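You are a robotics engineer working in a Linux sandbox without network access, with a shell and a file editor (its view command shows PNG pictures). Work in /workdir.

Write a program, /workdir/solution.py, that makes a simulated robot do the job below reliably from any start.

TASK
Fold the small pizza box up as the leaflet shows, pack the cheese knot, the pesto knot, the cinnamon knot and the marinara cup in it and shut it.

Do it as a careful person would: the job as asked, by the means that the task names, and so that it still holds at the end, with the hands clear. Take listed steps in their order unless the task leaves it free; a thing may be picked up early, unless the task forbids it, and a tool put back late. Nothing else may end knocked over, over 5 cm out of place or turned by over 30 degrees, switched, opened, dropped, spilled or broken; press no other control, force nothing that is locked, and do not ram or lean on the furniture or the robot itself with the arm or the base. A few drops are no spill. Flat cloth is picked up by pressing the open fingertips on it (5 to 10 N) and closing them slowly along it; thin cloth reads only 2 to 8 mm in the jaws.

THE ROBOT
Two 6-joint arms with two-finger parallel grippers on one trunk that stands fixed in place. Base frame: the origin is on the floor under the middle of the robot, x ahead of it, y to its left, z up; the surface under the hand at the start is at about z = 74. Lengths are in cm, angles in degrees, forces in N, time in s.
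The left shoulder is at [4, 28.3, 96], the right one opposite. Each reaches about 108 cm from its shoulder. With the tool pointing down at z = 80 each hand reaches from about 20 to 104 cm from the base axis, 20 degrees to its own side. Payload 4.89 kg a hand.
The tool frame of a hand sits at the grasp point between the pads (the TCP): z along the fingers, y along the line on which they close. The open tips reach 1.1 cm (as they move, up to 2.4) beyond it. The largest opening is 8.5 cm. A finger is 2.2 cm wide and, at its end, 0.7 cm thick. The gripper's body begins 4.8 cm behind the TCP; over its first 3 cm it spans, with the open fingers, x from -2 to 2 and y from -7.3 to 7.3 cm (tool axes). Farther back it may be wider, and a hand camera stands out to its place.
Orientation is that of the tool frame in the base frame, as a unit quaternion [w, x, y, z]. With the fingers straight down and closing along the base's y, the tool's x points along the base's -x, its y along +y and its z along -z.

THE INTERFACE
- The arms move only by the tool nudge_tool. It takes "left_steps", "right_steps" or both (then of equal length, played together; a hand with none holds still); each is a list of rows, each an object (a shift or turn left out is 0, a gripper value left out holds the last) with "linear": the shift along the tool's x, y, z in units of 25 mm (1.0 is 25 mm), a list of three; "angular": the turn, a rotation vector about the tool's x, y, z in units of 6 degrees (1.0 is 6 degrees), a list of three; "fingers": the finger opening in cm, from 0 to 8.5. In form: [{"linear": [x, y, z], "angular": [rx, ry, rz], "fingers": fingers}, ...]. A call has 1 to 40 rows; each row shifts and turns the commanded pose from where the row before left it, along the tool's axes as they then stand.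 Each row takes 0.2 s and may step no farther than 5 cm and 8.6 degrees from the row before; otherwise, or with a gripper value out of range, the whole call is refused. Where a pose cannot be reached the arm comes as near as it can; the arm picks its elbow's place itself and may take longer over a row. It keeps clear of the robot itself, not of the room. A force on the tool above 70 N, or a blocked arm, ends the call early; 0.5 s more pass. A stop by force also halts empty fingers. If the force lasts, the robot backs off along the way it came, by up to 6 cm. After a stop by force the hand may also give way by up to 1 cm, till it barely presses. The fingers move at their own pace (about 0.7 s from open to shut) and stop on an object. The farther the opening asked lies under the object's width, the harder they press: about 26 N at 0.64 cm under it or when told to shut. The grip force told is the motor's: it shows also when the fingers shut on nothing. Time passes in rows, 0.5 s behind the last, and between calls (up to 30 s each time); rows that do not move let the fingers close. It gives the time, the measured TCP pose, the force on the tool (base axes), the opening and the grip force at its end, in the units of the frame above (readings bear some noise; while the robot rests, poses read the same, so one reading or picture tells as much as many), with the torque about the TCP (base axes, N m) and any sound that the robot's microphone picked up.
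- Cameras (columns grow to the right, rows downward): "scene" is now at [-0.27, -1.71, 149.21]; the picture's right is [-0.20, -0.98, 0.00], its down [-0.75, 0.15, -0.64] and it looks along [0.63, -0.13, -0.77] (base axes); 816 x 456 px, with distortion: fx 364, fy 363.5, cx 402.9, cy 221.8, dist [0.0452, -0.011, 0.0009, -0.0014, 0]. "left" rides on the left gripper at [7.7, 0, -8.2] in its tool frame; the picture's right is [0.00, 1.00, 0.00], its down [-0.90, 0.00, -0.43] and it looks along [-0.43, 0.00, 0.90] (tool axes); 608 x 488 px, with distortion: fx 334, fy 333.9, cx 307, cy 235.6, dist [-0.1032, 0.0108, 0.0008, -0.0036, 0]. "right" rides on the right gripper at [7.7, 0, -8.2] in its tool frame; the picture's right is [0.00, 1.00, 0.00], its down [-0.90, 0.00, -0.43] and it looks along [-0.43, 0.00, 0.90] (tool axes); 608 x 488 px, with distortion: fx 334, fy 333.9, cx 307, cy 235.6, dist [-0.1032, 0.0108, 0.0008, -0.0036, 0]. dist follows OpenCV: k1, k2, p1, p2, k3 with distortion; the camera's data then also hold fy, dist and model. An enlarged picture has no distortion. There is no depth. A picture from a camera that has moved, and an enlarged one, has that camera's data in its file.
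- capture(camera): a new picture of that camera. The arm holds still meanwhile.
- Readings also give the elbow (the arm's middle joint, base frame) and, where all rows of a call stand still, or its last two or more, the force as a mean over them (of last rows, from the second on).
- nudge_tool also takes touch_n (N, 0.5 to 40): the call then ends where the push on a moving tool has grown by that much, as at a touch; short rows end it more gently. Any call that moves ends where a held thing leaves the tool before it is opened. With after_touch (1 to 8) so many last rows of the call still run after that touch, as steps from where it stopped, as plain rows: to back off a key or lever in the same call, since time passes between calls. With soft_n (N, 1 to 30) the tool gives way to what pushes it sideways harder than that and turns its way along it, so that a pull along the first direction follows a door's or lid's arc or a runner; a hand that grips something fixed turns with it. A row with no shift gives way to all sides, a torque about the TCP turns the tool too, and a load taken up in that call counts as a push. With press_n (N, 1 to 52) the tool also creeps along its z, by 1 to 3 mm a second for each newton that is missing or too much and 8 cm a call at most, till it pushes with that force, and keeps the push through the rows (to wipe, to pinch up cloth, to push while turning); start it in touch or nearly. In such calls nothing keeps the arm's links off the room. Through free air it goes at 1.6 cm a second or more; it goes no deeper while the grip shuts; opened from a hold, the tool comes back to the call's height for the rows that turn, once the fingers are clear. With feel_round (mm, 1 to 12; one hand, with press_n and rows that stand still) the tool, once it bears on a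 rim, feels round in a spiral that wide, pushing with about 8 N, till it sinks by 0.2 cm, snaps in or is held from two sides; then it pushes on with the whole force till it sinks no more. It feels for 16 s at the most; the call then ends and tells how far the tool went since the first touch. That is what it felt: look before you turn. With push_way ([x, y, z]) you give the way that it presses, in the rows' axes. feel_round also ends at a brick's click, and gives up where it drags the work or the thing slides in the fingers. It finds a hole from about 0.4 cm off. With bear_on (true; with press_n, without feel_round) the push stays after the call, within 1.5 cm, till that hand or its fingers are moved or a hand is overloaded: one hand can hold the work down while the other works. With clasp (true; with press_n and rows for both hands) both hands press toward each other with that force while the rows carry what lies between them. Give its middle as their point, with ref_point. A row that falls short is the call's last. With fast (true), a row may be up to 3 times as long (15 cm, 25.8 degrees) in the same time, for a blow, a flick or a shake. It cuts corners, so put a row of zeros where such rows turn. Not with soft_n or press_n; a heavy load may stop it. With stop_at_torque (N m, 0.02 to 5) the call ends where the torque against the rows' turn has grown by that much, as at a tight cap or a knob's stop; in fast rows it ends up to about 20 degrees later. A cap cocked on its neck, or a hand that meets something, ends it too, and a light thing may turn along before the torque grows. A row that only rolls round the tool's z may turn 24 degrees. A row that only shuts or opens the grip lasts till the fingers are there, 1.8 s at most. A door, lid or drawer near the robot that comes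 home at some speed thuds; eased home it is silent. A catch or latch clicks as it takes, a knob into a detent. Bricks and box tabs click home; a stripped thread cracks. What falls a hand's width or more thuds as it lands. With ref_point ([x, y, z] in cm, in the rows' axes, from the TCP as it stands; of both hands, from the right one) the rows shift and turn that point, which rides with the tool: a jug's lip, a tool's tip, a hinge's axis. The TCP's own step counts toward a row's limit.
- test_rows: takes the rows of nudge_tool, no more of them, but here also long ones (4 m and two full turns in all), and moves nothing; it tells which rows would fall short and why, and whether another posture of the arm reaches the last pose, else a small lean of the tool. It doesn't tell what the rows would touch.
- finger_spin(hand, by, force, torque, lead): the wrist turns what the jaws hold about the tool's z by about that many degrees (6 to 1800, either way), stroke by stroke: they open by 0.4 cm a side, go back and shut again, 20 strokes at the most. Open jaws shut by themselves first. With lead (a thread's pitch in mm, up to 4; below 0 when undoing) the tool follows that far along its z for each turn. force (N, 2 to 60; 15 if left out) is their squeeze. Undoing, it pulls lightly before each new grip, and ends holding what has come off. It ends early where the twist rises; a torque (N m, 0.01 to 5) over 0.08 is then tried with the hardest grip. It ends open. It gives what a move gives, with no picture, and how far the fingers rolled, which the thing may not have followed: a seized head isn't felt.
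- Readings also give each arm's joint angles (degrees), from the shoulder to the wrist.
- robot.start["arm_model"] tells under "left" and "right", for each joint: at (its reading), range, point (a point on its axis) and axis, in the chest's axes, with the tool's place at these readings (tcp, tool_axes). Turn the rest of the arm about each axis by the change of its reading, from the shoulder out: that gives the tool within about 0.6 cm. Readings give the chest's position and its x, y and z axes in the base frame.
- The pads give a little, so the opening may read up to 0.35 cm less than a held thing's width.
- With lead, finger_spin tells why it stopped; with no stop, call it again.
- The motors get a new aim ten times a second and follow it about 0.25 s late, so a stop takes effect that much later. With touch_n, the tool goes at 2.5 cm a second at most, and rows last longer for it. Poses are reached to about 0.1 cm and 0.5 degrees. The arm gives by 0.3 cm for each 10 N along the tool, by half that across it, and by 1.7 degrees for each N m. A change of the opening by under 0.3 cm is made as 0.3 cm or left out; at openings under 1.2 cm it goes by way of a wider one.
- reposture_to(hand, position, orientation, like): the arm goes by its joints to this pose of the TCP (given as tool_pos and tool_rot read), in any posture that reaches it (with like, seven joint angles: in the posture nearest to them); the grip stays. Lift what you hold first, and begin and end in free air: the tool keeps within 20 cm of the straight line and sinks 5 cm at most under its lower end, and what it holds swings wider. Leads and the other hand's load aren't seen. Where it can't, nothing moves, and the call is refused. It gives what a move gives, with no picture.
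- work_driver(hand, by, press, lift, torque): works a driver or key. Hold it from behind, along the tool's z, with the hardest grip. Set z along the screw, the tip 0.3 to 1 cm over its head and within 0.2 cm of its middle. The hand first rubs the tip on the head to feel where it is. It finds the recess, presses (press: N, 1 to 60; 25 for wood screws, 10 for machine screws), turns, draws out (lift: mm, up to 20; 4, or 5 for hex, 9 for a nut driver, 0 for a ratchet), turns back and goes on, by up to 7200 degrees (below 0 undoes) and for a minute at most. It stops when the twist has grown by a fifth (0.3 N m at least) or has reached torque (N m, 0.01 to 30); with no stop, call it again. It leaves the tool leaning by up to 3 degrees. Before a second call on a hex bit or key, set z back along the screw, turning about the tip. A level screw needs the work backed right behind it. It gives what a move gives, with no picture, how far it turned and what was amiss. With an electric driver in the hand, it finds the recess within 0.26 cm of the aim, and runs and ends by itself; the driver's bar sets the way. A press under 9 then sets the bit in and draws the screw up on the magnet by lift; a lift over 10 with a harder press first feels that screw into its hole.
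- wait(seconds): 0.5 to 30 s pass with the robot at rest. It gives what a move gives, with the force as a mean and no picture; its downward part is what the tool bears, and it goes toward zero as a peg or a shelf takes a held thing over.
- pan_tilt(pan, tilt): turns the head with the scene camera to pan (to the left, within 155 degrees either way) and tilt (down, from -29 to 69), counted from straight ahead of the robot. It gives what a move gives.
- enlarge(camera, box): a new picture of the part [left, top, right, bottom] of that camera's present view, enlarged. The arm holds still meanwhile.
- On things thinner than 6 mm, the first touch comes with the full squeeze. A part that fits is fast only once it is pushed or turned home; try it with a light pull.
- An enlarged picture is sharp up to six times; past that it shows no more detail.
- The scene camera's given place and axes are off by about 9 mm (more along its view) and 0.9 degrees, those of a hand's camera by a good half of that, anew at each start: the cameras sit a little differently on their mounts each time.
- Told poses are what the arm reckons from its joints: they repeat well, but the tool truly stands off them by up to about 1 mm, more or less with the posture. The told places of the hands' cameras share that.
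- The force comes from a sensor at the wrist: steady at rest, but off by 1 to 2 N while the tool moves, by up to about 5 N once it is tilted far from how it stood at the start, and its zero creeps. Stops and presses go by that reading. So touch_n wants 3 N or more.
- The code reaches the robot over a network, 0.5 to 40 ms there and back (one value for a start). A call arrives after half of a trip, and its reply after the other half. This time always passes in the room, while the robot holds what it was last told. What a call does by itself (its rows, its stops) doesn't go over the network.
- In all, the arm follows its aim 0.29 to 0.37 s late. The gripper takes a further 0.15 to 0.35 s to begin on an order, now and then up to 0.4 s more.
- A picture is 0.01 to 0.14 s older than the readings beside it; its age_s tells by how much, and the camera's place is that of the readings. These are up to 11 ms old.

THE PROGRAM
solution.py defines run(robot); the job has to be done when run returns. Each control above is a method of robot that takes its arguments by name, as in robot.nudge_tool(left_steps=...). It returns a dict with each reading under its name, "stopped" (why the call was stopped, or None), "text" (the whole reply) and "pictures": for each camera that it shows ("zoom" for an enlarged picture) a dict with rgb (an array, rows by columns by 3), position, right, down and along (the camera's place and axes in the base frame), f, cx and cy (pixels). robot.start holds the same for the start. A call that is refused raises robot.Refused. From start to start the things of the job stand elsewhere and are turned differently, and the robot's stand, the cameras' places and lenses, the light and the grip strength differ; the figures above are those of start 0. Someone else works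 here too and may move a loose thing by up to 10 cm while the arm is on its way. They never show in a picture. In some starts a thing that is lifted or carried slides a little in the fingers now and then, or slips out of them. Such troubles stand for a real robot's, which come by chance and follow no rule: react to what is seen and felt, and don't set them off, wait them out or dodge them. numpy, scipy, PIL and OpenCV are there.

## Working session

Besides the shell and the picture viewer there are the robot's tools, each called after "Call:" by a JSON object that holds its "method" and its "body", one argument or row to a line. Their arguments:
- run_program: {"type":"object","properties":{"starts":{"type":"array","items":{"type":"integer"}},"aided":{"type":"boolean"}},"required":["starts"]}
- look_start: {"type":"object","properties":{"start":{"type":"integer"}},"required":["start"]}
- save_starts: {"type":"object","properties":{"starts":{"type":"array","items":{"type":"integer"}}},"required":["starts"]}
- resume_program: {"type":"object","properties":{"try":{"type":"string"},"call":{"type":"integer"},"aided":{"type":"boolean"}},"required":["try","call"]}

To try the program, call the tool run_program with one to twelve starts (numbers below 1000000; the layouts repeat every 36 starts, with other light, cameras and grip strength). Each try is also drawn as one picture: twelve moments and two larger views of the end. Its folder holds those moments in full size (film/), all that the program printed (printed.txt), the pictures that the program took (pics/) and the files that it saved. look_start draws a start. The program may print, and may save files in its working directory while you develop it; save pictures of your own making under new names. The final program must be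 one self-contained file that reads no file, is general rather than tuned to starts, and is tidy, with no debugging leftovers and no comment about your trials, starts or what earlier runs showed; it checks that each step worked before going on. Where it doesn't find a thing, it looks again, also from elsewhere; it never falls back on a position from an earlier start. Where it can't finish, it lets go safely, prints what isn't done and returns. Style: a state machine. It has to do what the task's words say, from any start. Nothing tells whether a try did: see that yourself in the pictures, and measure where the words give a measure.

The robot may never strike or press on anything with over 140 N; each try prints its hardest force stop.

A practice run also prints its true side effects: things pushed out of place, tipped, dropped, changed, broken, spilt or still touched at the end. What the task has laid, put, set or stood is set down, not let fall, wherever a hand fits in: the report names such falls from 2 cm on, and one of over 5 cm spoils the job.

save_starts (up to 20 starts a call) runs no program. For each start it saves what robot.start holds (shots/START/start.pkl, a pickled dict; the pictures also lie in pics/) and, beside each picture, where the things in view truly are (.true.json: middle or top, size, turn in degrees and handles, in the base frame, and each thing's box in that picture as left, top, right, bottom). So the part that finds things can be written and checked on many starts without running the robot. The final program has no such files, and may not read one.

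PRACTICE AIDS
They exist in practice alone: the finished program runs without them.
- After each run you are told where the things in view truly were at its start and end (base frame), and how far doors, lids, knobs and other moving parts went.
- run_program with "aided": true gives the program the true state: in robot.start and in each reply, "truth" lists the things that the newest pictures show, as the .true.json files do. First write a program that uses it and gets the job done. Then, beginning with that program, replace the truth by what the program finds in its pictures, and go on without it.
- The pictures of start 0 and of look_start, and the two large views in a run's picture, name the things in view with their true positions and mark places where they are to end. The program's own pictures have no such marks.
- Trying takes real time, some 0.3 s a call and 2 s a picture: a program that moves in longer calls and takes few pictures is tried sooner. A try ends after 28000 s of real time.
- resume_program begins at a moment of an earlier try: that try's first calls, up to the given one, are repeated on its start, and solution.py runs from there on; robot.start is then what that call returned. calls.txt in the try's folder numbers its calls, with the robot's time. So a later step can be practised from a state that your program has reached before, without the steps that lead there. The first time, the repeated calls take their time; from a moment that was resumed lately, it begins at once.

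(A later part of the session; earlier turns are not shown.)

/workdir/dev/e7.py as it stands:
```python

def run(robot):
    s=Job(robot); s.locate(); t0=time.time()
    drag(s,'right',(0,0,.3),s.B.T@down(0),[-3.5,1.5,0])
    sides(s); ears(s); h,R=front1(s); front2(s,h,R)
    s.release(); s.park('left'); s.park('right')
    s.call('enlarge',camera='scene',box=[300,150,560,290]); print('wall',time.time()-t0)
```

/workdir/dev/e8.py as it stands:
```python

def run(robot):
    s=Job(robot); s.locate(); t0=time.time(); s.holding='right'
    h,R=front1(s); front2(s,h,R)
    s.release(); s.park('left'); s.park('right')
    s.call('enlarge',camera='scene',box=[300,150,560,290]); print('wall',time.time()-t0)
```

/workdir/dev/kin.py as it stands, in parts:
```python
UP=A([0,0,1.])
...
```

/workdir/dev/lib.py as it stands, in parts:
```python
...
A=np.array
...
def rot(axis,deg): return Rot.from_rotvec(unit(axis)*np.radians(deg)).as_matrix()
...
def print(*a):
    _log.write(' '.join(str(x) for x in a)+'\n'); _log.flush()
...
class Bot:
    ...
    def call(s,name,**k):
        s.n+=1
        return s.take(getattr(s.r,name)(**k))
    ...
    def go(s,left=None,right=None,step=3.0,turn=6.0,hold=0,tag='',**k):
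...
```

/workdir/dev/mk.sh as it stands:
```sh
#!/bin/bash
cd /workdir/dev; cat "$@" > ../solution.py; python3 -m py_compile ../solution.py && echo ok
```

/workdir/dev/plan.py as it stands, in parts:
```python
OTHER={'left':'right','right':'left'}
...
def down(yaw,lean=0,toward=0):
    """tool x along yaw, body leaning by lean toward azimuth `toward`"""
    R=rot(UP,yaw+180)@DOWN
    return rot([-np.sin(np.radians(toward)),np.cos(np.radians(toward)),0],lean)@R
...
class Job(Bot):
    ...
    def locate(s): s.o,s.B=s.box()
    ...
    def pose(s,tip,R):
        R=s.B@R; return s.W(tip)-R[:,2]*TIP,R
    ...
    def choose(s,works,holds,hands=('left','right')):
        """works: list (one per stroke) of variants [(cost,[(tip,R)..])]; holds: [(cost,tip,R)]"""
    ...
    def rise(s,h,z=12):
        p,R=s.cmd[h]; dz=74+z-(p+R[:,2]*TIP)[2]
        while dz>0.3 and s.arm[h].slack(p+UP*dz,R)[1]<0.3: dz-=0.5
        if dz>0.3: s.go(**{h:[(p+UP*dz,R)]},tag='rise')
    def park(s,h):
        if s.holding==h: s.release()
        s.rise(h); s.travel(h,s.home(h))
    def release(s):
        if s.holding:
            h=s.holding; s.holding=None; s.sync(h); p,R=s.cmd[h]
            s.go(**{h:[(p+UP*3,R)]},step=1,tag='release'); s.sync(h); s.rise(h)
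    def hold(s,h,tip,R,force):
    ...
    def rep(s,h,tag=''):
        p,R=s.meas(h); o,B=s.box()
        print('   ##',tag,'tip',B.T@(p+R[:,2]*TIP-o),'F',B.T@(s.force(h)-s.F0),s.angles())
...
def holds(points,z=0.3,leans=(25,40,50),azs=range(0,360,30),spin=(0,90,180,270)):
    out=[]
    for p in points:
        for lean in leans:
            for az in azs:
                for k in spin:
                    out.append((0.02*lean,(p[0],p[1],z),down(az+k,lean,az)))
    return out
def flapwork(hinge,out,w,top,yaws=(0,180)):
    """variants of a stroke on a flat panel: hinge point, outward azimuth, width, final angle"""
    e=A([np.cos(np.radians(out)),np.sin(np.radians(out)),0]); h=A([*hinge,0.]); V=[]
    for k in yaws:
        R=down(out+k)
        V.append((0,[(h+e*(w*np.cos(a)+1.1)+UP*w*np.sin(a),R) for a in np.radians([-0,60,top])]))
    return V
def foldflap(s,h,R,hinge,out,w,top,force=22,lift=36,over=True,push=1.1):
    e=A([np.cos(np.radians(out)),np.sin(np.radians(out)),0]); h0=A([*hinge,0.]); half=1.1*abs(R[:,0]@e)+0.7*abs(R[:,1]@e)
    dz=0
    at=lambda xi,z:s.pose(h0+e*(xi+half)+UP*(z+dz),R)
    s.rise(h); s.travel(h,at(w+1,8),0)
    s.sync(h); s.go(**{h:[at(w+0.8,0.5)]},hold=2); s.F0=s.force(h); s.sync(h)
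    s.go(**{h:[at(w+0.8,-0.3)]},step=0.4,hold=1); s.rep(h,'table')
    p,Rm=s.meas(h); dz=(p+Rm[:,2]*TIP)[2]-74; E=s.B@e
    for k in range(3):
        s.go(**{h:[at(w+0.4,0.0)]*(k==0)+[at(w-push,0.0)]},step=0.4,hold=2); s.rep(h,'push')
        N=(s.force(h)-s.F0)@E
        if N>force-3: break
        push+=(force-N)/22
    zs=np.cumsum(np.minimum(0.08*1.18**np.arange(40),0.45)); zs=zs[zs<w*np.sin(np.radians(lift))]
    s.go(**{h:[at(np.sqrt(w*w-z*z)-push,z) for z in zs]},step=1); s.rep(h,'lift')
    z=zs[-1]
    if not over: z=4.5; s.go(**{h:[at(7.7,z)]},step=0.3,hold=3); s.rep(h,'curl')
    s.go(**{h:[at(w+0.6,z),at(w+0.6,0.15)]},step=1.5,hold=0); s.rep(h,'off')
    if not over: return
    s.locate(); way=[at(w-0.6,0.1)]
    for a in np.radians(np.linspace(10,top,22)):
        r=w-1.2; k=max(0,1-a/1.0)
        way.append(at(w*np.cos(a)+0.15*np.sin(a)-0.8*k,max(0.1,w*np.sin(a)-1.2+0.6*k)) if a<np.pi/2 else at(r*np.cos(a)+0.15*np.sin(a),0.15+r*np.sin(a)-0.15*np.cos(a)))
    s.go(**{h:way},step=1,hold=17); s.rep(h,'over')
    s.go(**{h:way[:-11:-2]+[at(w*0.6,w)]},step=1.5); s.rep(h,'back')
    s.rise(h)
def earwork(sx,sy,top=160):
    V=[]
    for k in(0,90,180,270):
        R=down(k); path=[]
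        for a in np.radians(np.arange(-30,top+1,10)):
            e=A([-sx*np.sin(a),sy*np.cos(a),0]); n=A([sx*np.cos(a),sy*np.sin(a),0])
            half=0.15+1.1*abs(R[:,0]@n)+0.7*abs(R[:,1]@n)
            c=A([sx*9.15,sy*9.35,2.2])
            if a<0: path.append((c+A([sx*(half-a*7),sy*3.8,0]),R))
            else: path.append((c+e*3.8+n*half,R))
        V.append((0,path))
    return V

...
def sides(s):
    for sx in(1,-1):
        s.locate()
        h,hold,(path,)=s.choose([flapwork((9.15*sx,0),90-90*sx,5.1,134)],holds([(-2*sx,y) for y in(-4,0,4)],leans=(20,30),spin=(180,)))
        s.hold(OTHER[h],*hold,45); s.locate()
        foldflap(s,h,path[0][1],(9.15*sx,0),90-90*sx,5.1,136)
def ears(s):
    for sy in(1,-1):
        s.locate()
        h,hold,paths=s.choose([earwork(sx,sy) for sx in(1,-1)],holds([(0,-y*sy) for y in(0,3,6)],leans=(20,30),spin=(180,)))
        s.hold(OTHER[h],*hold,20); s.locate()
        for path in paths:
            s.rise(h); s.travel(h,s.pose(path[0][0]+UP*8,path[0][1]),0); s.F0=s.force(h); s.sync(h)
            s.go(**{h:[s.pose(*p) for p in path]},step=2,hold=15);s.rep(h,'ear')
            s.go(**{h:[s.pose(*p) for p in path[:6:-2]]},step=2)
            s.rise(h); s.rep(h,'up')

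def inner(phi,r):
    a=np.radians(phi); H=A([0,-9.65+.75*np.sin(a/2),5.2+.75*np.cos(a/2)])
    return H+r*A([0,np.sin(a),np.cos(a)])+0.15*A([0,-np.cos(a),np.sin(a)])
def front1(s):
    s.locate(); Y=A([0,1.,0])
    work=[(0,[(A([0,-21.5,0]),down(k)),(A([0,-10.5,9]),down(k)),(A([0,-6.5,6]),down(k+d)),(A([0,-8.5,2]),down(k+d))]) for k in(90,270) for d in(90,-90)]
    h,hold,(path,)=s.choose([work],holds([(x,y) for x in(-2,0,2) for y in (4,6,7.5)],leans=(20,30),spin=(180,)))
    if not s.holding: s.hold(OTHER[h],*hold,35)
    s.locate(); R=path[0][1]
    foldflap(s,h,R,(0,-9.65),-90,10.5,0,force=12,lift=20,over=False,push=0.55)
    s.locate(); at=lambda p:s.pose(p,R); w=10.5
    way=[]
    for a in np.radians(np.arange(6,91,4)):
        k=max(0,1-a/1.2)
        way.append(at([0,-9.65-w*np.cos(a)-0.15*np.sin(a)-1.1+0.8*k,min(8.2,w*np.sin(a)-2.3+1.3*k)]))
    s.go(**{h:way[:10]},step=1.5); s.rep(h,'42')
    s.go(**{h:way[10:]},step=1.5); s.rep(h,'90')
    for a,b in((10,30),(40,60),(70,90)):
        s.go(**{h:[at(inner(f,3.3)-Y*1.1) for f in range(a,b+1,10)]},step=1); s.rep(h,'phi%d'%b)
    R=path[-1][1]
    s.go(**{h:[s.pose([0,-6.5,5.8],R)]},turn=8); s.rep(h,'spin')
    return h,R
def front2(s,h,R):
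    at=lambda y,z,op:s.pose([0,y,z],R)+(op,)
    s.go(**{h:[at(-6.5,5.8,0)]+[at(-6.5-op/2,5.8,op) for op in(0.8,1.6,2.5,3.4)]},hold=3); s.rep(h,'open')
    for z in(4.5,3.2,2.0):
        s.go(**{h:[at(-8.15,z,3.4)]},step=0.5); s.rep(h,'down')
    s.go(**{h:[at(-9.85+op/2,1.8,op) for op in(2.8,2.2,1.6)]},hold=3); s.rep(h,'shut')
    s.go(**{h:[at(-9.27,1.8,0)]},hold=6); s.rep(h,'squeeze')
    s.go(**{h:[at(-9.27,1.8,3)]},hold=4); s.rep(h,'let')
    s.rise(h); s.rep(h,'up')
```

```bash
cd /workdir/dev; python3 - <<'P'
s=open('plan.py').read()
s=s.replace("5.1,136)","5.1,141)").replace("hold=17)","hold=20)")
s=s.replace("earwork(sx,sy) for","earwork(sx,sy,120 if sy<0 else 150) for").replace("step=2,hold=15);s.rep(h,'ear')","step=2);s.rep(h,'ear')")
i=s.index('def front2')
s=s[:i]+'''def front2(s,h,R):
    at=lambda y,z,op:s.pose([0,y,z],R)+(op,)
    s.go(**{h:[at(-5.6,5.7,0)]+[at(-5.8-op/2,5.7,op) for op in(0.8,1.6,2.5,3.3,4.1)]},hold=3); s.rep(h,'open')
    for z in(4.8,4.0,3.2):
        s.go(**{h:[at(-7.85,z,4.1)]},step=0.5); s.rep(h,'down')
    for op,z in((3.4,2.5),(2.6,2.0),(1.8,1.8)):
        s.go(**{h:[at(-9.85+op/2,z,op)]},hold=2); s.rep(h,'shut')
    s.go(**{h:[at(-9.27,1.6,0)]},hold=6); s.rep(h,'squeeze')
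    s.go(**{h:[at(-9.27,1.6,3)]},hold=4); s.rep(h,'let')
    s.rise(h); s.rep(h,'up')
'''
s=s.replace("s.pose([0,-6.5,5.8],R)","s.pose([0,-5.6,5.7],R)").replace("inner(f,3.3)-Y*1.1","inner(f,3.3)-Y*1.1*np.cos(np.radians(f))")
open('plan.py','w').write(s)
P
./mk.sh lib.py kin.py plan.py e7.py
cat > last.sh <<'P'
#!/bin/bash
d=${1:-$(ls -d /workdir/runs/* | tail -1)}; [ -d "$d" ] || d=$(ls -d /workdir/runs/$1*); echo $d; cat $d/printed.txt
python3 - $d/log.txt <<'Q'
import sys,re
n=0
for l in open(sys.argv[1]):
    l=l.rstrip()
    m=re.match(r'\[(\d+)\].*err=\[(.*?)\] ([\d.]+)deg',l)
    if m:
        n=m.group(1)
        if 'STOP' not in l or ' touch ' in l: continue
    l=re.sub(r'(, )?\b[A-Z]+=-?0\b','',l); l=re.sub(r' +',' ',l).replace(' tilt 0','').replace('box [','[').replace(', 74.1]',']').replace(' ##','').replace('| ,','|').replace(', ',' ')
    print((f'[{n}]' if l.startswith(' ') else '')+l[:230])
Q
P
```

```text
ok
```

Call:
{"method": "run_program", "body": {
  "starts": [13,49],
  "aided": true
}}

```text
start 13: the program ran to its end; ended at 245 s after 97 calls; force stops 0; side effects: none; picture: runs/023_start13/film.png
truly, at the start (base frame, cm): small pizza box middle [72.6, -3.1, 74.1], turned -162.0 degrees; cheese knot middle [60.9, 28.3, 75.7], turned 111.0 degrees; small pizza box inside top [72.7, -3.3, 74.3], turned -162.0 degrees; pesto knot middle [57.9, 36.1, 75.7], turned 161.0 degrees; cinnamon knot middle [53.1, 25.3, 75.7], turned -149.0 degrees; marinara cup middle [50.0, 33.1, 75.7], turned 111.0 degrees; small pizza box right side middle [61.5, -6.7, 74.1], turned to 0.0 degrees (shut 90.0, open 0.0); order tray middle [55.5, 30.7, 74.6], turned 111.0 degrees; small pizza box right front ear middle [57.8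, 5.0, 74.1], turned to -0.0 degrees (shut 90.0, open 0.0); small pizza box right back ear middle [65.2, -18.3, 74.1], turned to 0.0 degrees (shut 90.0, open 0.0); small pizza box front wall middle [68.9, 8.5, 74.1], turned to -0.0 degrees (shut 90.0, open 0.0); small pizza box wall top middle [68.1, 11.3, 74.1], turned to -0.0 degrees (shut 90.0, open 0.0); small pizza box back wall middle [76.3, -14.8, 74.1], turned to -0.0 degrees (shut 90.0, open 0.0); small pizza box inner wall middle [67.2, 14.0, 74.1], turned to 0.0 degrees (shut 90.0, open 0.0); small pizza box right lid wing middle [69.8, -29.5, 74.1], turned to 0.0 degrees (shut 90.0, open 0.0); small pizza box left side middle [83.8, 0.4, 74.1], turned to -0.0 degrees (shut 90.0, open 0.0)
truly, at the end (base frame, cm): small pizza box middle [70.5, -2.1, 74.1], turned -161.0 degrees; cheese knot middle [60.9, 28.3, 75.7], turned 111.0 degrees; small pizza box inside top [70.6, -2.3, 74.3], turned -161.0 degrees; pesto knot middle [57.9, 36.1, 75.7], turned 161.0 degrees; cinnamon knot middle [53.1, 25.3, 75.7], turned -149.0 degrees; marinara cup middle [50.0, 33.1, 75.7], turned 111.0 degrees; order tray middle [55.5, 30.7, 74.6], turned 111.0 degrees; small pizza box right lid wing middle [68.1, -28.6, 74.1], turned to -0.0 degrees (shut 90.0, open 0.0); small pizza box inner wall middle [66.6, 9.5, 81.3], turned to 29.7 degrees (shut 90.0, open 0.0); small pizza box right back ear middle [67.2, -13.9, 77.1], turned to 74.8 degrees (shut 90.0, open 0.0); small pizza box wall top middle [66.4, 10.1, 78.5], turned to 24.4 degrees (shut 90.0, open 0.0)
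truly, parts that move: small pizza box right side turns from 90 (shut) to 0 (open) degrees: 0 at the start, 0 to 138.6 on the way, 79.8 at the end; small pizza box right front ear turns from 90 (shut) to 0 (open) degrees: -0 at the start, -8.4 to 119 on the way, 79.6 at the end; small pizza box right back ear turns from 90 (shut) to 0 (open) degrees: 0 at the start, -8.4 to 141.5 on the way, 74.8 at the end; small pizza box front wall turns from 90 (shut) to 0 (open) degrees: -0 at the start, -0 to 95.5 on the way, 52.1 at the end; small pizza box wall top turns from 90 (shut) to 0 (open) degrees: -0 at the start, -0 to 50 on the way, 24.4 at the end; small pizza box back wall turns from 90 (shut) to 0 (open) degrees: -0 at the start, -0 to -0 on the way, -0 at the end; small pizza box inner wall turns from 90 (shut) to 0 (open) degrees: 0 at the start, 0 to 58.9 on the way, 29.7 at the end; small pizza box right lid wing turns from 90 (shut) to 0 (open) degrees: 0 at the start, 0 to 0 on the way, -0 at the end

start 49: the program ran to its end; ended at 252 s after 98 calls; force stops 2, the hardest at 84 N; side effects: none; picture: runs/023_start49/film.png
truly, at the start (base frame, cm): small pizza box middle [72.6, -3.1, 74.1], turned -162.0 degrees; cheese knot middle [60.9, 28.3, 75.7], turned 111.0 degrees; small pizza box inside top [72.7, -3.3, 74.3], turned -162.0 degrees; pesto knot middle [57.9, 36.1, 75.7], turned 161.0 degrees; cinnamon knot middle [53.1, 25.3, 75.7], turned -149.0 degrees; marinara cup middle [50.0, 33.1, 75.7], turned 111.0 degrees; small pizza box right side middle [61.5, -6.7, 74.1], turned to 0.0 degrees (shut 90.0, open 0.0); small pizza box right front ear middle [57.8, 5.0, 74.1], turned to -0.0 degrees (shut 90.0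, open 0.0); order tray middle [55.5, 30.7, 74.6], turned 111.0 degrees; small pizza box front wall middle [68.9, 8.5, 74.1], turned to -0.0 degrees (shut 90.0, open 0.0); small pizza box right back ear middle [65.2, -18.3, 74.1], turned to 0.0 degrees (shut 90.0, open 0.0); small pizza box wall top middle [68.1, 11.3, 74.1], turned to -0.0 degrees (shut 90.0, open 0.0); small pizza box inner wall middle [67.2, 14.0, 74.1], turned to 0.0 degrees (shut 90.0, open 0.0); small pizza box back wall middle [76.3, -14.8, 74.1], turned to -0.0 degrees (shut 90.0, open 0.0); small pizza box left side middle [83.8, 0.4, 74.1], turned to -0.0 degrees (shut 90.0, open 0.0); small pizza box left front ear middle [80.1, 12.1, 74.1], turned to -0.0 degrees (shut 90.0, open 0.0)
truly, at the end (base frame, cm): small pizza box middle [70.9, -2.7, 74.2], turned -162.0 degrees; cheese knot middle [60.9, 28.3, 75.7], turned 111.0 degrees; small pizza box inside top [71.0, -2.9, 74.3], turned -162.0 degrees; pesto knot middle [57.9, 36.1, 75.7], turned 161.0 degrees; cinnamon knot middle [53.1, 25.3, 75.7], turned -149.0 degrees; marinara cup middle [50.0, 33.1, 75.7], turned 111.0 degrees; order tray middle [55.5, 30.7, 74.6], turned 111.0 degrees; small pizza box right lid wing middle [68.3, -29.1, 74.1], turned to -0.0 degrees (shut 90.0, open 0.0); small pizza box right back ear middle [67.4, -14.6, 77.2], turned to 72.7 degrees (shut 90.0, open 0.0); small pizza box inner wall middle [67.1, 8.7, 81.3], turned to 31.0 degrees (shut 90.0, open 0.0); small pizza box wall top middle [66.9, 9.4, 78.6], turned to 24.8 degrees (shut 90.0, open 0.0)
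truly, parts that move: small pizza box right side turns from 90 (shut) to 0 (open) degrees: 0 at the start, 0 to 135.8 on the way, 78.4 at the end; small pizza box right front ear turns from 90 (shut) to 0 (open) degrees: -0 at the start, -2.7 to 121.8 on the way, 78.9 at the end; small pizza box front wall turns from 90 (shut) to 0 (open) degrees: -0 at the start, -0 to 96.2 on the way, 52.9 at the end; small pizza box right back ear turns from 90 (shut) to 0 (open) degrees: 0 at the start, -2.7 to 143.2 on the way, 72.7 at the end; small pizza box wall top turns from 90 (shut) to 0 (open) degrees: -0 at the start, -0 to 49.9 on the way, 24.8 at the end; small pizza box inner wall turns from 90 (shut) to 0 (open) degrees: 0 at the start, -0.9 to 59.9 on the way, 31 at the end; small pizza box back wall turns from 90 (shut) to 0 (open) degrees: -0 at the start, -0 to -0 on the way, 0 at the end; small pizza box left side turns from 90 (shut) to 0 (open) degrees: -0 at the start, -0 to 136.9 on the way, 79.1 at the end
```

```bash
/workdir/dev/last.sh 023 | sed 's/[LR]BE=[0-9]* //g' | awk '/choose/{n++} n>=5 || /back|lift|over|wall/'; /workdir/dev/last.sh 024 | grep -E 'back|lift|squeeze|wall|\] up'
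```

```text
cat: /workdir/runs/023_start13: Is a directory
Traceback (most recent call last):
  File "<stdin>", line 3, in <module>
IsADirectoryError: [Errno 21] Is a directory: '/workdir/runs/023_start13'
ls: cannot access '/workdir/runs/024*': No such file or directory
cat: /printed.txt: No such file or directory
Traceback (most recent call last):
  File "<stdin>", line 3, in <module>
FileNotFoundError: [Errno 2] No such file or directory: '/log.txt'
```

```bash
cd /workdir/dev; sed -i 's|^d=.*|d=$(ls -d /workdir/runs/$1* \| tail -1); echo $d; cat $d/printed.txt|' last.sh; ./last.sh 023_start13 | sed 's/[LR]BE=[0-9]* //g' | awk '/choose/{n++} n>=5 || /back|lift|over|wall/'; ./last.sh 023_start49 | grep -E 'back|lift|over|STOP|wall|down' | sed 's/[LR]BE=[0-9]* //g'
```

```text
[17] lift tip [14.68 -0.08 2.68] F [19.35 -0. 4.4 ] [70.6 -1.8] -161.0 | RS=32
[20] over tip [7.54 0.11 2.81] F [7.33 1.51 3.4 ] [70.7 -1.8] -162.0 | RBE=-8 RFE=-8 RS=139
[21] back tip [13.3 0.23 5.12] F [ 0.06 -0.13 -0.5 ] [70.7 -1.8] -162.0 | RBE=-1 RFE=-1 RS=80
[34] lift tip [-14.18 0.09 3.29] F [-18.09 2.74 7.7 ] [70.3 -1.9] -161.0 | LS=40 RBE=-1 RFE=-1 RS=80
[37] over tip [-7.53 -0.04 2.95] F [-4.23 0.29 4.8 ] [70.3 -1.9] -161.0 | LBE=-3 LFE=-3 LS=136 RBE=-1 RFE=-1 RS=80
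[38] back tip [-13.26 -0.04 5.09] F [0.29 0.22 0.1 ] [70.3 -1.9] -161.0 | LBE=-1 LFE=-1 LS=78 RBE=-1 RFE=-1 RS=80
choose 3.8553127259126874 left hold (2 7.5 0.3) z [ 0.3 -0.17 -0.94] x [ 0.81 -0.47 0.34] work [(array([ 0. 0. -1.]) array([0. 1. 0.]))]
[72] table tip [ 0.06 -22.12 0.01] F [ 3.08 -2.12 7.6 ] [70.5 -1.9] -161.0 | LFE=60 LS=76 RFE=59 RS=79
[73] push tip [ 0.02 -21.49 0.02] F [ -0.86 -13.56 0.2 ] [70.6 -2.2] -161.0 | LFE=60 LS=76 RFE=59 RS=79
[74] lift tip [ 0.03 -20.84 3.25] F [-1.17 -9.22 1.3 ] [70.6 -2.2] -161.0 | FW=8 IW=10 LFE=60 LS=76 RFE=59 RS=79 WT=10
[75] curl tip [ 0.03 -19. 4.71] F [ 0.75 -7.03 3.7 ] [70.6 -2.2] -161.0 | IW=16 LFE=60 LS=76 RFE=59 RS=79 WT=43
[76] off tip [ 0.12 -22.14 0.1 ] F [ 0.38 -0.13 -1. ] [70.6 -2.2] -161.0 | IW=1 LFE=60 LS=76 RFE=59 RS=79 WT=17
[77] 42 tip [ -0.02 -18.31 5.23] F [ 0.33 -2.12 -1.6 ] [70.6 -2.2] -161.0 | FW=17 IW=10 LFE=60 LS=76 RFE=59 RS=79 WT=36
[78] 90 tip [ 0.04 -10.8 8.3 ] F [ 1.43 -2.61 2.2 ] [70.6 -2.2] -161.0 | FW=63 IW=13 LFE=78 LS=68 RFE=78 RS=69 WT=50
[79] phi30 tip [ 0.02 -8.79 8.88] F [ 0.26 -1.99 0.1 ] [70.6 -2.2] -161.0 | FW=79 IW=10 LFE=87 LS=68 RFE=87 RS=69 WT=42
[80] phi60 tip [ 0.03 -6.87 7.85] F [-0.14 -1.01 3.8 ] [70.6 -2.2] -161.0 | FW=90 IW=13 LFE=106 LS=71 RFE=106 RS=72 WT=47
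[81] phi90 tip [ 0.03 -5.8 6.49] F [ 3.86 -6.62 14.1 ] [70.6 -2.2] -161.0 | FW=96 IW=28 LFE=119 LS=77 RFE=118 RS=77 WT=46
[82] spin tip [-0.15 -5.33 6.21] F [-4.67 0.87 11.3 ] [70.6 -2.2] -161.0 | FW=95 IW=32 LFE=119 LS=78 RFE=119 RS=78 WT=46
[83] open tip [-0.03 -7.55 5.97] F [-1.73 0.81 6.5 ] [70.6 -2.2] -161.0 | FW=94 IW=32 LFE=120 LS=79 RFE=119 RS=79 WT=47
[84] down tip [-0.01 -7.34 5.68] F [ 0.11 4.62 18. ] [70.6 -2.2] -161.0 | FW=94 IW=38 LFE=120 LS=79 RFE=119 RS=79 WT=44
[85] down tip [-0.03 -7.1 5.22] F [ 0.6 9.42 23. ] [70.6 -2.2] -161.0 | FW=94 IW=51 LFE=119 LS=80 RFE=118 RS=80 WT=36
[86] down tip [-0.03 -7.1 4.84] F [ 3.37 8.57 32.3 ] [70.6 -2.2] -161.0 | FW=94 IW=59 LFE=118 LS=81 RFE=118 RS=81 WT=32
[87] shut tip [ 0.02 -8.06 2.76] F [-0.28 -2.34 7.4 ] [70.6 -2.2] -161.0 | FW=90 IW=55 LFE=95 LS=81 RFE=94 RS=81 WT=38
[88] shut tip [-0.01 -8.36 2.18] F [0.89 0.12 5.2 ] [70.6 -2.2] -161.0 | FW=86 IW=55 LFE=90 LS=81 RFE=89 RS=81 WT=40
[89] t=230.2 left p=[67.73 6.06 78.48] err=[ 0.04 -0.2 0.31] 0.4deg F=[0.4 1.4 3.8] op=5.04 gf=3.1 STOP stopped in row 3 (left hand): the held thing left the tool; the comman
[89] shut tip [ 0.02 -8.75 2.11] F [-0.67 -0.72 2.9 ] [70.6 -2.2] -161.0 | FW=82 IW=55 LFE=88 LS=81 RFE=88 RS=81 WT=42
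[90] t=231.8 left p=[67.64 6.4 78.27] err=[ 0.06 -0.16 0.3 ] 0.6deg F=[ 0.9 -0.2 5.1] op=5.26 gf=1.4 STOP stopped in row 3 (left hand): the held thing left the tool; the comman
[90] squeeze tip [-0.02 -9.08 1.9 ] F [-0.62 0.95 4.2 ] [70.6 -2.2] -161.0 | FW=80 IW=55 LFE=87 LS=81 RFE=87 RS=81 WT=43
[91] let tip [-0.02 -9.23 1.57] F [ 0.47 -0.16 4.5 ] [70.6 -2.2] -161.0 | FW=79 IW=56 LFE=87 LS=81 RFE=87 RS=81 WT=43
[92] up tip [-0.04 -9.32 11.74] F [ 0.29 0.53 -1.3 ] [70.6 -2.2] -161.0 | FW=52 IW=30 LFE=79 LS=78 RFE=80 RS=80 WT=24
wall 397.40628004074097
[18] lift tip [13.93 0.22 2.71] F [ 0.6 -0.09 -0.9 ] [70.7 -1.8] -162.0 | RS=4
[21] over tip [ 7.55 -0. 2.95] F [4.21 0. 3.3 ] [70.9 -1.7] -162.0 | RBE=-3 RFE=-3 RS=136
[22] back tip [13.49 0.02 5.08] F [ 0.51 -0.06 -0.4 ] [70.9 -1.7] -162.0 | RBE=-1 RFE=-1 RS=78
[35] lift tip [-14.13 -0.06 3.43] F [-18.66 0.81 8. ] [70.4 -1.9] -162.0 | LS=41 RBE=-1 RFE=-1 RS=78
[38] over tip [-7.54 -0.06 2.92] F [-6.77 0.2 2.3 ] [70.4 -1.9] -162.0 | LBE=-5 LFE=-5 LS=137 RBE=-1 RFE=-1 RS=78
[39] back tip [-13.23 -0.06 5.13] F [-0.47 -0.16 0.4 ] [70.4 -1.9] -162.0 | LBE=-1 LFE=-1 LS=79 RBE=-1 RFE=-1 RS=78
[74] lift tip [ -0.02 -20.86 3.25] F [-0.6 -8.95 1.6 ] [70.7 -2.2] -162.0 | FW=7 IW=10 LFE=61 LS=76 RFE=58 RS=77 WT=11
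[84] down tip [-0.05 -7.4 5.79] F [ 2.84 5.49 20.1 ] [70.7 -2.2] -162.0 | FW=95 IW=36 LFE=121 LS=78 RFE=122 RS=78 WT=44
[85] down tip [-0.03 -7.07 5.37] F [ 3.46 10.97 25.9 ] [70.7 -2.2] -162.0 | FW=94 IW=48 LFE=120 LS=79 RFE=121 RS=79 WT=37
[86] down tip [-0.06 -7.08 5.24] F [ 7.18 8.5 40.3 ] [70.7 -2.2] -162.0 | FW=94 IW=51 LFE=120 LS=80 RFE=122 RS=80 WT=36
[89] t=234.5 left p=[68.46 5.33 81.97] err=[ 0.53 -0.98 3.8 ] 2.8deg F=[-3.3 5.4 10.2] op=2.76 gf=6.4 STOP stopped in row 3 (left hand): the force on the tool passed its limit a
[90] t=235.8 left p=[68.48 5.6 82.23] err=[ 0.64 -1.02 4.26] 2.3deg F=[-2.4 3.9 9.3] op=0.41 gf=0.7 STOP stopped in row 4 (left hand): the force on the tool passed its limit a
[92] t=239.5 rise left p=[67.95 6.49 87.06] err=[ 0.11 -0.13 -1.31] 0.4deg F=[ 0.2 0.3 -0.3] op=3.0 gf=0.2 STOP stopped in row 4 (left hand): the held thing left the tool; the comman
wall 435.2979872226715
```

```bash
cd /workdir/dev; python3 - <<'P'
s=open('plan.py').read()
s=s.replace("5.1,141)","5.1,166)").replace("np.linspace(10,top,22)","np.linspace(10,top,26)").replace("way[:-11:-2]","way[:-14:-3]").replace("s.go(**{h:way},step=1,hold=20); s.rep(h,'over')","s.go(**{h:way},step=1); s.rep(h,'over'); s.call('wait',seconds=4); s.rep(h,'over')")
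s=s.replace("120 if sy<0 else 150","158 if sy<0 else 150").replace("step=2);s.rep(h,'ear')","step=2,hold=14 if sy<0 else 4);s.rep(h,'ear')")
s=s.replace("np.arange(-30,top+1,10)","np.r_[-50,np.linspace(-30,top,19)]")
s=s.replace("""            if a<0: path.append((c+A([sx*(half-a*7),sy*3.8,0]),R))
            else: path.append((c+e*3.8+n*half,R))""","""            path.append((c+e*3.8+n*(half+max(0,-a)*2.5),R))""")
open('plan.py','w').write(s)
P
./mk.sh lib.py kin.py plan.py e7.py
```

```text
ok
```

Call:
{"method": "run_program", "body": {
  "starts": [13],
  "aided": true
}}

```text
start 13: the program ran to its end; ended at 257 s after 98 calls; force stops 0; side effects: none; picture: runs/024_start13/film.png
truly, at the start (base frame, cm): small pizza box middle [72.6, -3.1, 74.1], turned -162.0 degrees; cheese knot middle [60.9, 28.3, 75.7], turned 111.0 degrees; small pizza box inside top [72.7, -3.3, 74.3], turned -162.0 degrees; pesto knot middle [57.9, 36.1, 75.7], turned 161.0 degrees; cinnamon knot middle [53.1, 25.3, 75.7], turned -149.0 degrees; marinara cup middle [50.0, 33.1, 75.7], turned 111.0 degrees; small pizza box right side middle [61.5, -6.7, 74.1], turned to 0.0 degrees (shut 90.0, open 0.0); order tray middle [55.5, 30.7, 74.6], turned 111.0 degrees; small pizza box right front ear middle [57.8, 5.0, 74.1], turned to -0.0 degrees (shut 90.0, open 0.0); small pizza box right back ear middle [65.2, -18.3, 74.1], turned to 0.0 degrees (shut 90.0, open 0.0); small pizza box front wall middle [68.9, 8.5, 74.1], turned to -0.0 degrees (shut 90.0, open 0.0); small pizza box wall top middle [68.1, 11.3, 74.1], turned to -0.0 degrees (shut 90.0, open 0.0); small pizza box back wall middle [76.3, -14.8, 74.1], turned to -0.0 degrees (shut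 90.0, open 0.0); small pizza box inner wall middle [67.2, 14.0, 74.1], turned to 0.0 degrees (shut 90.0, open 0.0); small pizza box right lid wing middle [69.8, -29.5, 74.1], turned to 0.0 degrees (shut 90.0, open 0.0); small pizza box left side middle [83.8, 0.4, 74.1], turned to -0.0 degrees (shut 90.0, open 0.0)
truly, at the end (base frame, cm): small pizza box middle [70.5, -2.0, 74.2], turned -161.0 degrees; cheese knot middle [60.9, 28.3, 75.7], turned 111.0 degrees; small pizza box inside top [70.6, -2.2, 74.3], turned -161.0 degrees; pesto knot middle [57.9, 36.1, 75.7], turned 161.0 degrees; cinnamon knot middle [53.1, 25.3, 75.7], turned -149.0 degrees; marinara cup middle [50.0, 33.1, 75.7], turned 111.0 degrees; order tray middle [55.5, 30.7, 74.6], turned 111.0 degrees; small pizza box right lid wing middle [68.2, -28.4, 74.1], turned to -0.0 degrees (shut 90.0, open 0.0); small pizza box inner wall middle [67.0, 8.3, 80.6], turned to 27.0 degrees (shut 90.0, open 0.0); small pizza box wall top middle [66.4, 10.0, 78.5], turned to 55.2 degrees (shut 90.0, open 0.0); small pizza box right back ear middle [67.7, -13.4, 76.7], turned to 77.9 degrees (shut 90.0, open 0.0)
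truly, parts that move: small pizza box right side turns from 90 (shut) to 0 (open) degrees: 0 at the start, 0 to 159.3 on the way, 90 at the end; small pizza box right front ear turns from 90 (shut) to 0 (open) degrees: -0 at the start, -73.1 to 156.3 on the way, 88.3 at the end; small pizza box right back ear turns from 90 (shut) to 0 (open) degrees: 0 at the start, -73.1 to 147.1 on the way, 77.9 at the end; small pizza box front wall turns from 90 (shut) to 0 (open) degrees: -0 at the start, -0 to 90.9 on the way, 51.9 at the end; small pizza box wall top turns from 90 (shut) to 0 (open) degrees: -0 at the start, -0 to 96.8 on the way, 55.2 at the end; small pizza box back wall turns from 90 (shut) to 0 (open) degrees: -0 at the start, -0 to -0 on the way, 0 at the end; small pizza box inner wall turns from 90 (shut) to 0 (open) degrees: 0 at the start, 0 to 55.7 on the way, 27 at the end; small pizza box right lid wing turns from 90 (shut) to 0 (open) degrees: 0 at the start, 0 to 0 on the way, -0 at the end
```

```bash
/workdir/dev/last.sh | grep -v choose | awk '/table/{n++} n>=3{gsub(/[LR]BE=[0-9]* /,"")} n>=3 || /back|lift|over|wall|ear|up/'
```

```text
[17] lift tip [14.67 -0.2 2.76] F [19.99 0.31 5.8 ] [70.6 -1.8] -161.0 | RS=32
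[19] over tip [ 6.94 -0.03 2.14] F [19.43 1.77 20.2 ] [70.6 -1.8] -161.0 | RBE=-40 RFE=-40 RS=151
[19] over tip [ 6.7 -0.02 1.64] F [10.54 1.13 9.6 ] [70.6 -1.8] -161.0 | RBE=-73 RFE=-73 RS=159
[21] back tip [13.25 0.02 5.14] F [-0.07 -0.19 -0.1 ] [70.6 -1.8] -161.0 | RBE=-39 RFE=-39 RS=91
[34] lift tip [-14.16 0.11 3.35] F [-17.35 0.9 8. ] [70.2 -1.8] -161.0 | LS=41 RBE=-39 RFE=-39 RS=91
[36] over tip [-7.07 -0.01 2.38] F [-9.3 -3.36 17.5 ] [70.2 -1.8] -161.0 | LBE=-24 LFE=-24 LS=146 RBE=-39 RFE=-39 RS=91
[36] over tip [-6.61 -0.03 1.79] F [-4.3 -2.65 8. ] [70.3 -1.8] -161.0 | LBE=-66 LFE=-66 LS=157 RBE=-39 RFE=-39 RS=91
[38] back tip [-13.23 0.01 5.08] F [-0.2 -0.57 0.1 ] [70.3 -1.8] -161.0 | LBE=-32 LFE=-32 LS=89 RBE=-39 RFE=-39 RS=91
[49] ear tip [6.1 6.8 2.24] F [-0.63 0.01 -0.3 ] [70.3 -1.8] -161.0 | LBE=-32 LFE=-32 LS=89 RBE=147 RFE=-39 RS=87
[51] up tip [ 8.54 13.43 11.99] F [-0.54 -0.34 -0.4 ] [70.3 -1.8] -161.0 | LFE=-32 LS=89 RBE=78 RFE=-39 RS=85
[53] ear tip [-5.94 6.76 2.29] F [0.51 0.25 0.2 ] [70.3 -1.9] -161.0 | LBE=147 LFE=-32 LS=85 RBE=78 RFE=-39 RS=85
[55] up tip [-8.41 13.32 12.1 ] F [-0.28 0.1 -0.4 ] [70.3 -1.9] -161.0 | LBE=78 LFE=-32 LS=83 RBE=78 RFE=-39 RS=85
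[64] ear tip [ 6.42 -6.32 2.2 ] F [-0.32 0. -0.2 ] [70.4 -1.9] -161.0 | LBE=78 LS=83 RBE=78 RFE=156 RS=87
[66] up tip [ 8.47 -13.35 11.95] F [ 0.42 0.6 -1. ] [70.4 -1.9] -161.0 | LBE=78 LS=83 RBE=78 RFE=88 RS=86
[68] ear tip [-6.24 -6.36 2.23] F [ 0.5 -1.02 -0.2 ] [70.4 -1.9] -161.0 | LBE=78 LFE=152 LS=84 RBE=78 RFE=88 RS=86
[70] up tip [ -8.21 -13.34 11.92] F [ 0.29 0.53 -0.3 ] [70.4 -1.9] -161.0 | LBE=78 LFE=86 LS=84 RBE=78 RS=86
[73] table tip [ -0.01 -22.02 -0.01] F [ 3.45 -2.56 8.4 ] [70.4 -1.9] -161.0 | LFE=86 LS=84 RFE=88 RS=86
[74] push tip [ 0.08 -21.45 0.02] F [ 0.71 -14.84 1.9 ] [70.6 -2.1] -161.0 | LFE=86 LS=84 RFE=88 RS=86
[75] lift tip [ 0.08 -20.75 3.19] F [-0.35 -9.61 2. ] [70.6 -2.1] -161.0 | FW=7 IW=11 LFE=86 LS=84 RFE=88 RS=86 WT=11
[76] curl tip [ 0.06 -18.87 4.73] F [ 1.18 -8.55 7.2 ] [70.6 -2.1] -161.0 | IW=16 LFE=86 LS=84 RFE=88 RS=86 WT=44
[77] off tip [ 0.15 -22.04 0.1 ] F [ 0.57 -0.2 -0.1 ] [70.6 -2.1] -161.0 | IW=2 LFE=86 LS=84 RFE=88 RS=86 WT=17
[78] 42 tip [ -0.03 -18.3 5.2 ] F [ 0.86 -2.73 -0.9 ] [70.6 -2.1] -161.0 | FW=17 IW=10 LFE=86 LS=84 RFE=88 RS=86 WT=36
[79] 90 tip [ -0.05 -10.85 8.32] F [ 0.26 -2.31 2.5 ] [70.6 -2.1] -161.0 | FW=63 IW=14 LFE=86 LS=84 RFE=88 RS=86 WT=49
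[80] phi30 tip [-0.01 -8.82 8.91] F [ 0.49 -1.97 1.9 ] [70.6 -2.1] -161.0 | FW=81 IW=9 LFE=88 LS=84 RFE=88 RS=86 WT=39
[81] phi60 tip [ 0.02 -7.01 7.76] F [ 0.89 -2.95 1.7 ] [70.6 -2.1] -161.0 | FW=91 IW=12 LFE=94 LS=84 RFE=93 RS=86 WT=46
[82] phi90 tip [-0.06 -5.78 6.03] F [-0.53 -2.46 2.9 ] [70.6 -2.1] -161.0 | FW=91 IW=17 LFE=98 LS=85 RFE=99 RS=86 WT=67
[83] spin tip [-0.06 -5.5 5.79] F [-0.32 -0.31 2.6 ] [70.6 -2.1] -161.0 | FW=89 IW=13 LFE=96 LS=86 RFE=96 RS=86 WT=75
[84] open tip [-0.01 -7.72 5.75] F [1.49 0.02 1.9 ] [70.6 -2.1] -161.0 | FW=86 IW=12 LFE=91 LS=87 RFE=91 RS=87 WT=77
[85] down tip [-0. -7.7 5.19] F [ 1.01 -0.45 8.5 ] [70.6 -2.1] -161.0 | FW=86 IW=13 LFE=91 LS=88 RFE=91 RS=88 WT=83
[86] down tip [-0.02 -7.85 4.81] F [ 6.22 -4.68 18.7 ] [70.6 -2.1] -161.0 | FW=91 IW=14 LFE=96 LS=88 RFE=96 RS=88 WT=83
[87] down tip [ 0. -8.05 4.51] F [ 7.59 -12.35 29.2 ] [70.6 -2.1] -161.0 | FW=91 IW=18 LFE=96 LS=89 RFE=96 RS=89 WT=84
[88] shut tip [-0.04 -8.5 3.03] F [ 4.63 -15.13 15. ] [70.6 -2.1] -161.0 | FW=91 IW=34 LFE=94 LS=89 RFE=94 RS=89 WT=87
[89] shut tip [-0.05 -8.7 2.45] F [ 2.3 -10.52 12.7 ] [70.6 -2.1] -161.0 | FW=91 IW=41 LFE=93 LS=89 RFE=93 RS=89 WT=90
[90] shut tip [-0.04 -9.04 2.19] F [ 3.58 -8.64 10.6 ] [70.6 -2.1] -161.0 | FW=91 IW=48 LFE=93 LS=89 RFE=93 RS=89 WT=91
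[91] squeeze tip [-0.08 -9.27 1.86] F [ 2.03 -5.78 8. ] [70.6 -2.1] -161.0 | FW=91 IW=50 LFE=93 LS=90 RFE=93 RS=90 WT=94
[92] t=245.8 left p=[67.65 6.41 78.52] err=[ 0.07 -0.25 0.55] 0.9deg F=[ 2. -4.2 0.6] op=3.13 gf=2.2 STOP stopped in row 1 (left hand): the held thing left the tool; the comman
[92] let tip [-0. -8.97 2.15] F [-0.2 4.94 0.5 ] [70.6 -2.1] -161.0 | FW=89 IW=56 LFE=90 LS=90 RFE=90 RS=90 WT=97
[93] up tip [ 0. -9.04 11.97] F [ 0.57 0.12 -0.4 ] [70.6 -2.0] -161.0 | FW=52 IW=27 LFE=87 LS=90 RFE=88 RS=90 WT=55
wall 385.8034579753876
```

```bash
cd /workdir; grep -E '^\[(8[3-9]|9[0-2])\]' runs/024_start13/log.txt | cut -c1-150; ls runs/024_start13/film; python3 -c "
import json;d=json.load(open('/workdir/shots/13/pics/000_scene.true.json'))
for t in d['things']:
    if 'inner' in t['name'] or 'wall top' in t['name']: print(t)"
```

```text
[83] t=230.4  left p=[68.87  3.13 82.16] err=[ 0.09 -0.06  0.09] 0.3deg F=[0.4 0.8 2.7] op=0.0 gf=18.1 
[84] t=232.8  left p=[68.09  5.22 82.12] err=[ 0.05 -0.1   0.05] 0.4deg F=[-1.2 -0.1  2. ] op=4.18 gf=0.8 
[85] t=233.9  left p=[68.09  5.19 81.56] err=[ 0.05 -0.13  0.39] 0.3deg F=[-0.9  0.5  8.6] op=4.21 gf=2.2 
[86] t=235.9  left p=[68.06  5.3  81.18] err=[ 0.02 -0.02  0.81] 0.6deg F=[-7.2  2.8 18.8] op=4.54 gf=8.1 
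[87] t=236.9  left p=[67.98  5.48 80.88] err=[-0.06  0.16  1.31] 0.7deg F=[-11.    9.6  29.3] op=4.97 gf=16.1 
[88] t=239.0  left p=[67.87  5.95 79.4 ] err=[-0.08  0.34  0.53] 0.4deg F=[-9.1 13.2 15.1] op=6.55 gf=11.1 
[89] t=240.2  left p=[67.81  6.15 78.82] err=[-0.01  0.17  0.45] 0.4deg F=[-5.4  9.6 12.8] op=6.8 gf=8.6 
[90] t=241.4  left p=[67.69  6.46 78.56] err=[0.   0.1  0.39] 0.4deg F=[-6.   7.4 10.7] op=6.26 gf=7.2 
[91] t=243.5  left p=[67.65  6.7  78.23] err=[0.07 0.04 0.26] 0.3deg F=[-3.6  5.2  8.1] op=6.26 gf=5.8 
[92] t=245.8  left p=[67.65  6.41 78.52] err=[ 0.07 -0.25  0.55] 0.9deg F=[ 2.  -4.2  0.6] op=3.13 gf=2.2 STOP stopped in row 1 (left hand): the held 
00_0s.png
01_20s.png
02_32s.png
03_56s.png
04_74s.png
05_85s.png
06_111s.png
07_128s.png
08_159s.png
09_196s.png
10_220s.png
11_257s.png
{'name': 'small pizza box wall top', 'centre': [68.1, 11.3, 74.1], 'moves': 'turns', 'axis': [0.95, 0.3, 0.0], 'pivot': [68.2, 10.9, 74.1], 'now': -0.0, 'shut_open': [90.0, 0.0], 'box': [383, 199, 396, 240]}
{'name': 'small pizza box inner wall', 'centre': [67.2, 14.0, 74.1], 'handles': [[66.7, 15.6, 74.1]], 'moves': 'turns', 'axis': [0.95, 0.3, 0.0], 'pivot': [68.0, 11.6, 74.1], 'now': 0.0, 'shut_open': [90.0, 0.0], 'box': [369, 199, 393, 242]}
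```

View /workdir/runs/024_start13/film.png

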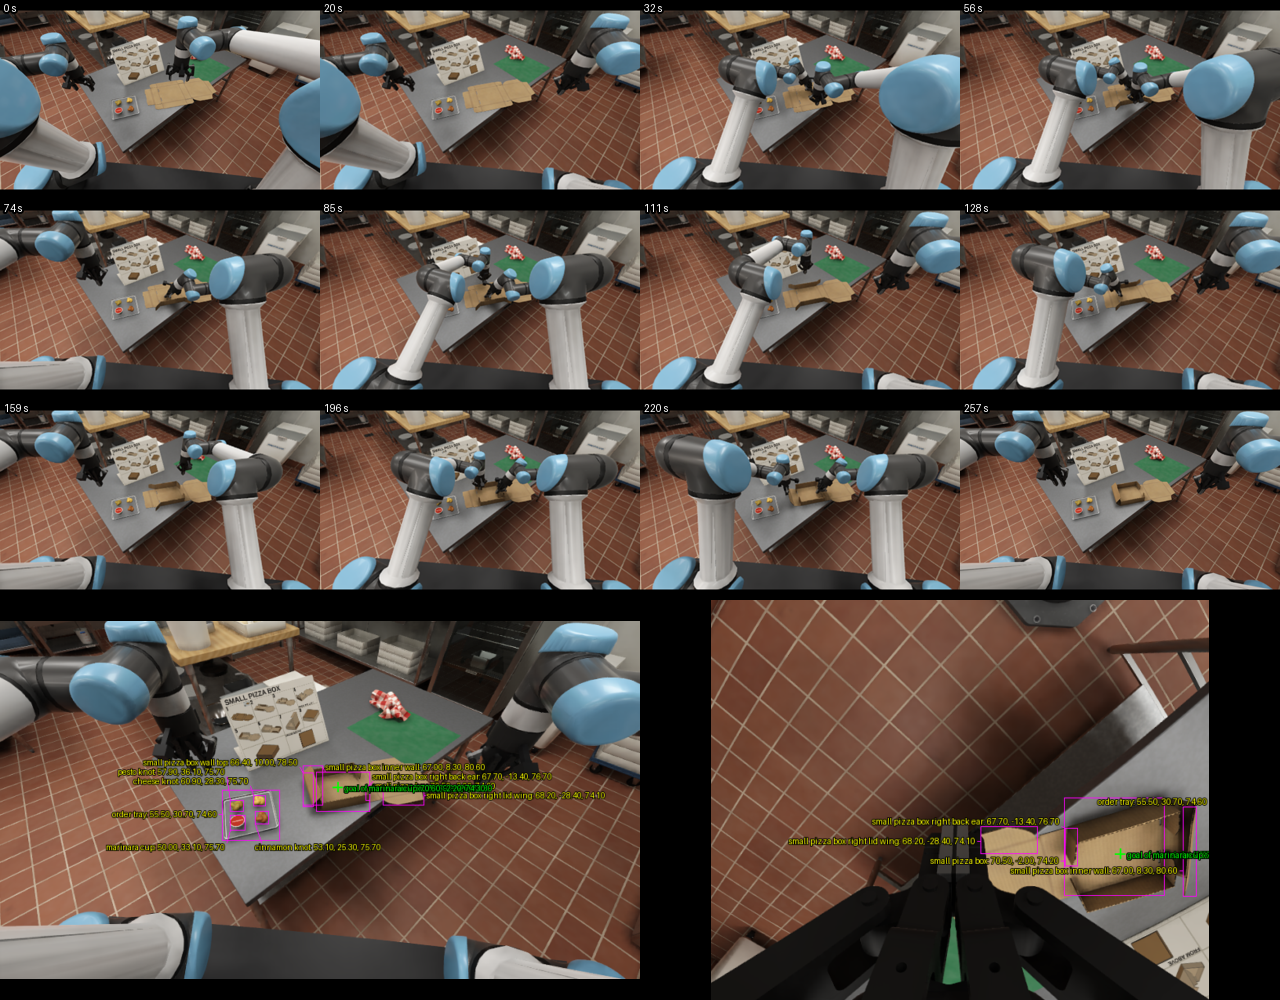

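```bash
cd /workdir/dev; python3 - <<'P'
s=open('plan.py').read()
i=s.index('def front2')
s=s[:i]+'''def front2(s,h,R):
    at=lambda y,z,op:s.pose([0,y-op/2,z],R)+(op,)
    s.go(**{h:[at(-5.9,5.7,op) for op in(1.3,2.3,3.3,4.3,5.2)]},hold=3); s.rep(h,'open')
    s.go(**{h:[at(-5.9,4.3,5.2)]},step=0.5); s.rep(h,'down')
    for y,z,op in((-5.9,4.0,4.2),(-6.2,3.0,3.7),(-6.9,2.2,3.0),(-7.7,1.7,2.2),(-8.3,1.5,1.5)):
        s.go(**{h:[at(y,z,op)]},hold=2); s.rep(h,'shut op %.1f'%s.last[h+'_opening'])
    s.go(**{h:[at(-9.27,1.5,0)]},hold=6); s.rep(h,'squeeze op %.1f'%s.last[h+'_opening'])
def carry(s,h,o1,yaw1):
    s.locate(); p,R=s.cmd[h]; B1=rot(UP,yaw1); D=B1@s.B.T
    s.go(**{h:[(A([*o1,74.])+D@(p-s.o),D@R)]},step=1.5,turn=3,hold=1); s.rep(h,'carried')
    s.go(**{h:[s.cmd[h]+(3,)]},hold=4); s.rep(h,'let')
    s.rise(h); s.rep(h,'up'); s.locate()
def lidparts(s):
    for hinge,out,w,pts in(((8.65,25.5),0,4.3,[(-2,y) for y in(20,24,28)]),((-8.65,25.5),180,4.3,[(2,y) for y in(20,24,28)]),((0,33.1),90,4.25,[(0,20),(0,24)])):
        s.locate()
        h,hold,(path,)=s.choose([flapwork(hinge,out,w,150)],holds(pts,leans=(20,30,40),spin=(180,)))
        s.hold(OTHER[h],*hold,45); s.locate()
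        foldflap(s,h,path[0][1],hinge,out,w,162)
'''
open('plan.py','w').write(s)
open('e8.py','w').write('''
def run(robot):
    s=Job(robot); s.locate(); t0=time.time(); s.holding='right'; s.F0=A([0,0,0.]); h='left'
    R=min((down(k) for k in(0,180)),key=lambda R:np.abs(s.B@R-s.cmd[h][1]).sum())
    front2(s,h,R)
    if s.T['inner wall']['now']<80: return
    s.release(); s.park('right'); carry(s,h,(62,7),-143); lidparts(s)
    s.release(); s.park('left'); s.park('right')
    s.call('enlarge',camera='scene',box=[300,150,560,290]); print('wall',time.time()-t0)
''')
P
./mk.sh lib.py kin.py plan.py e8.py
```

```text
ok
```

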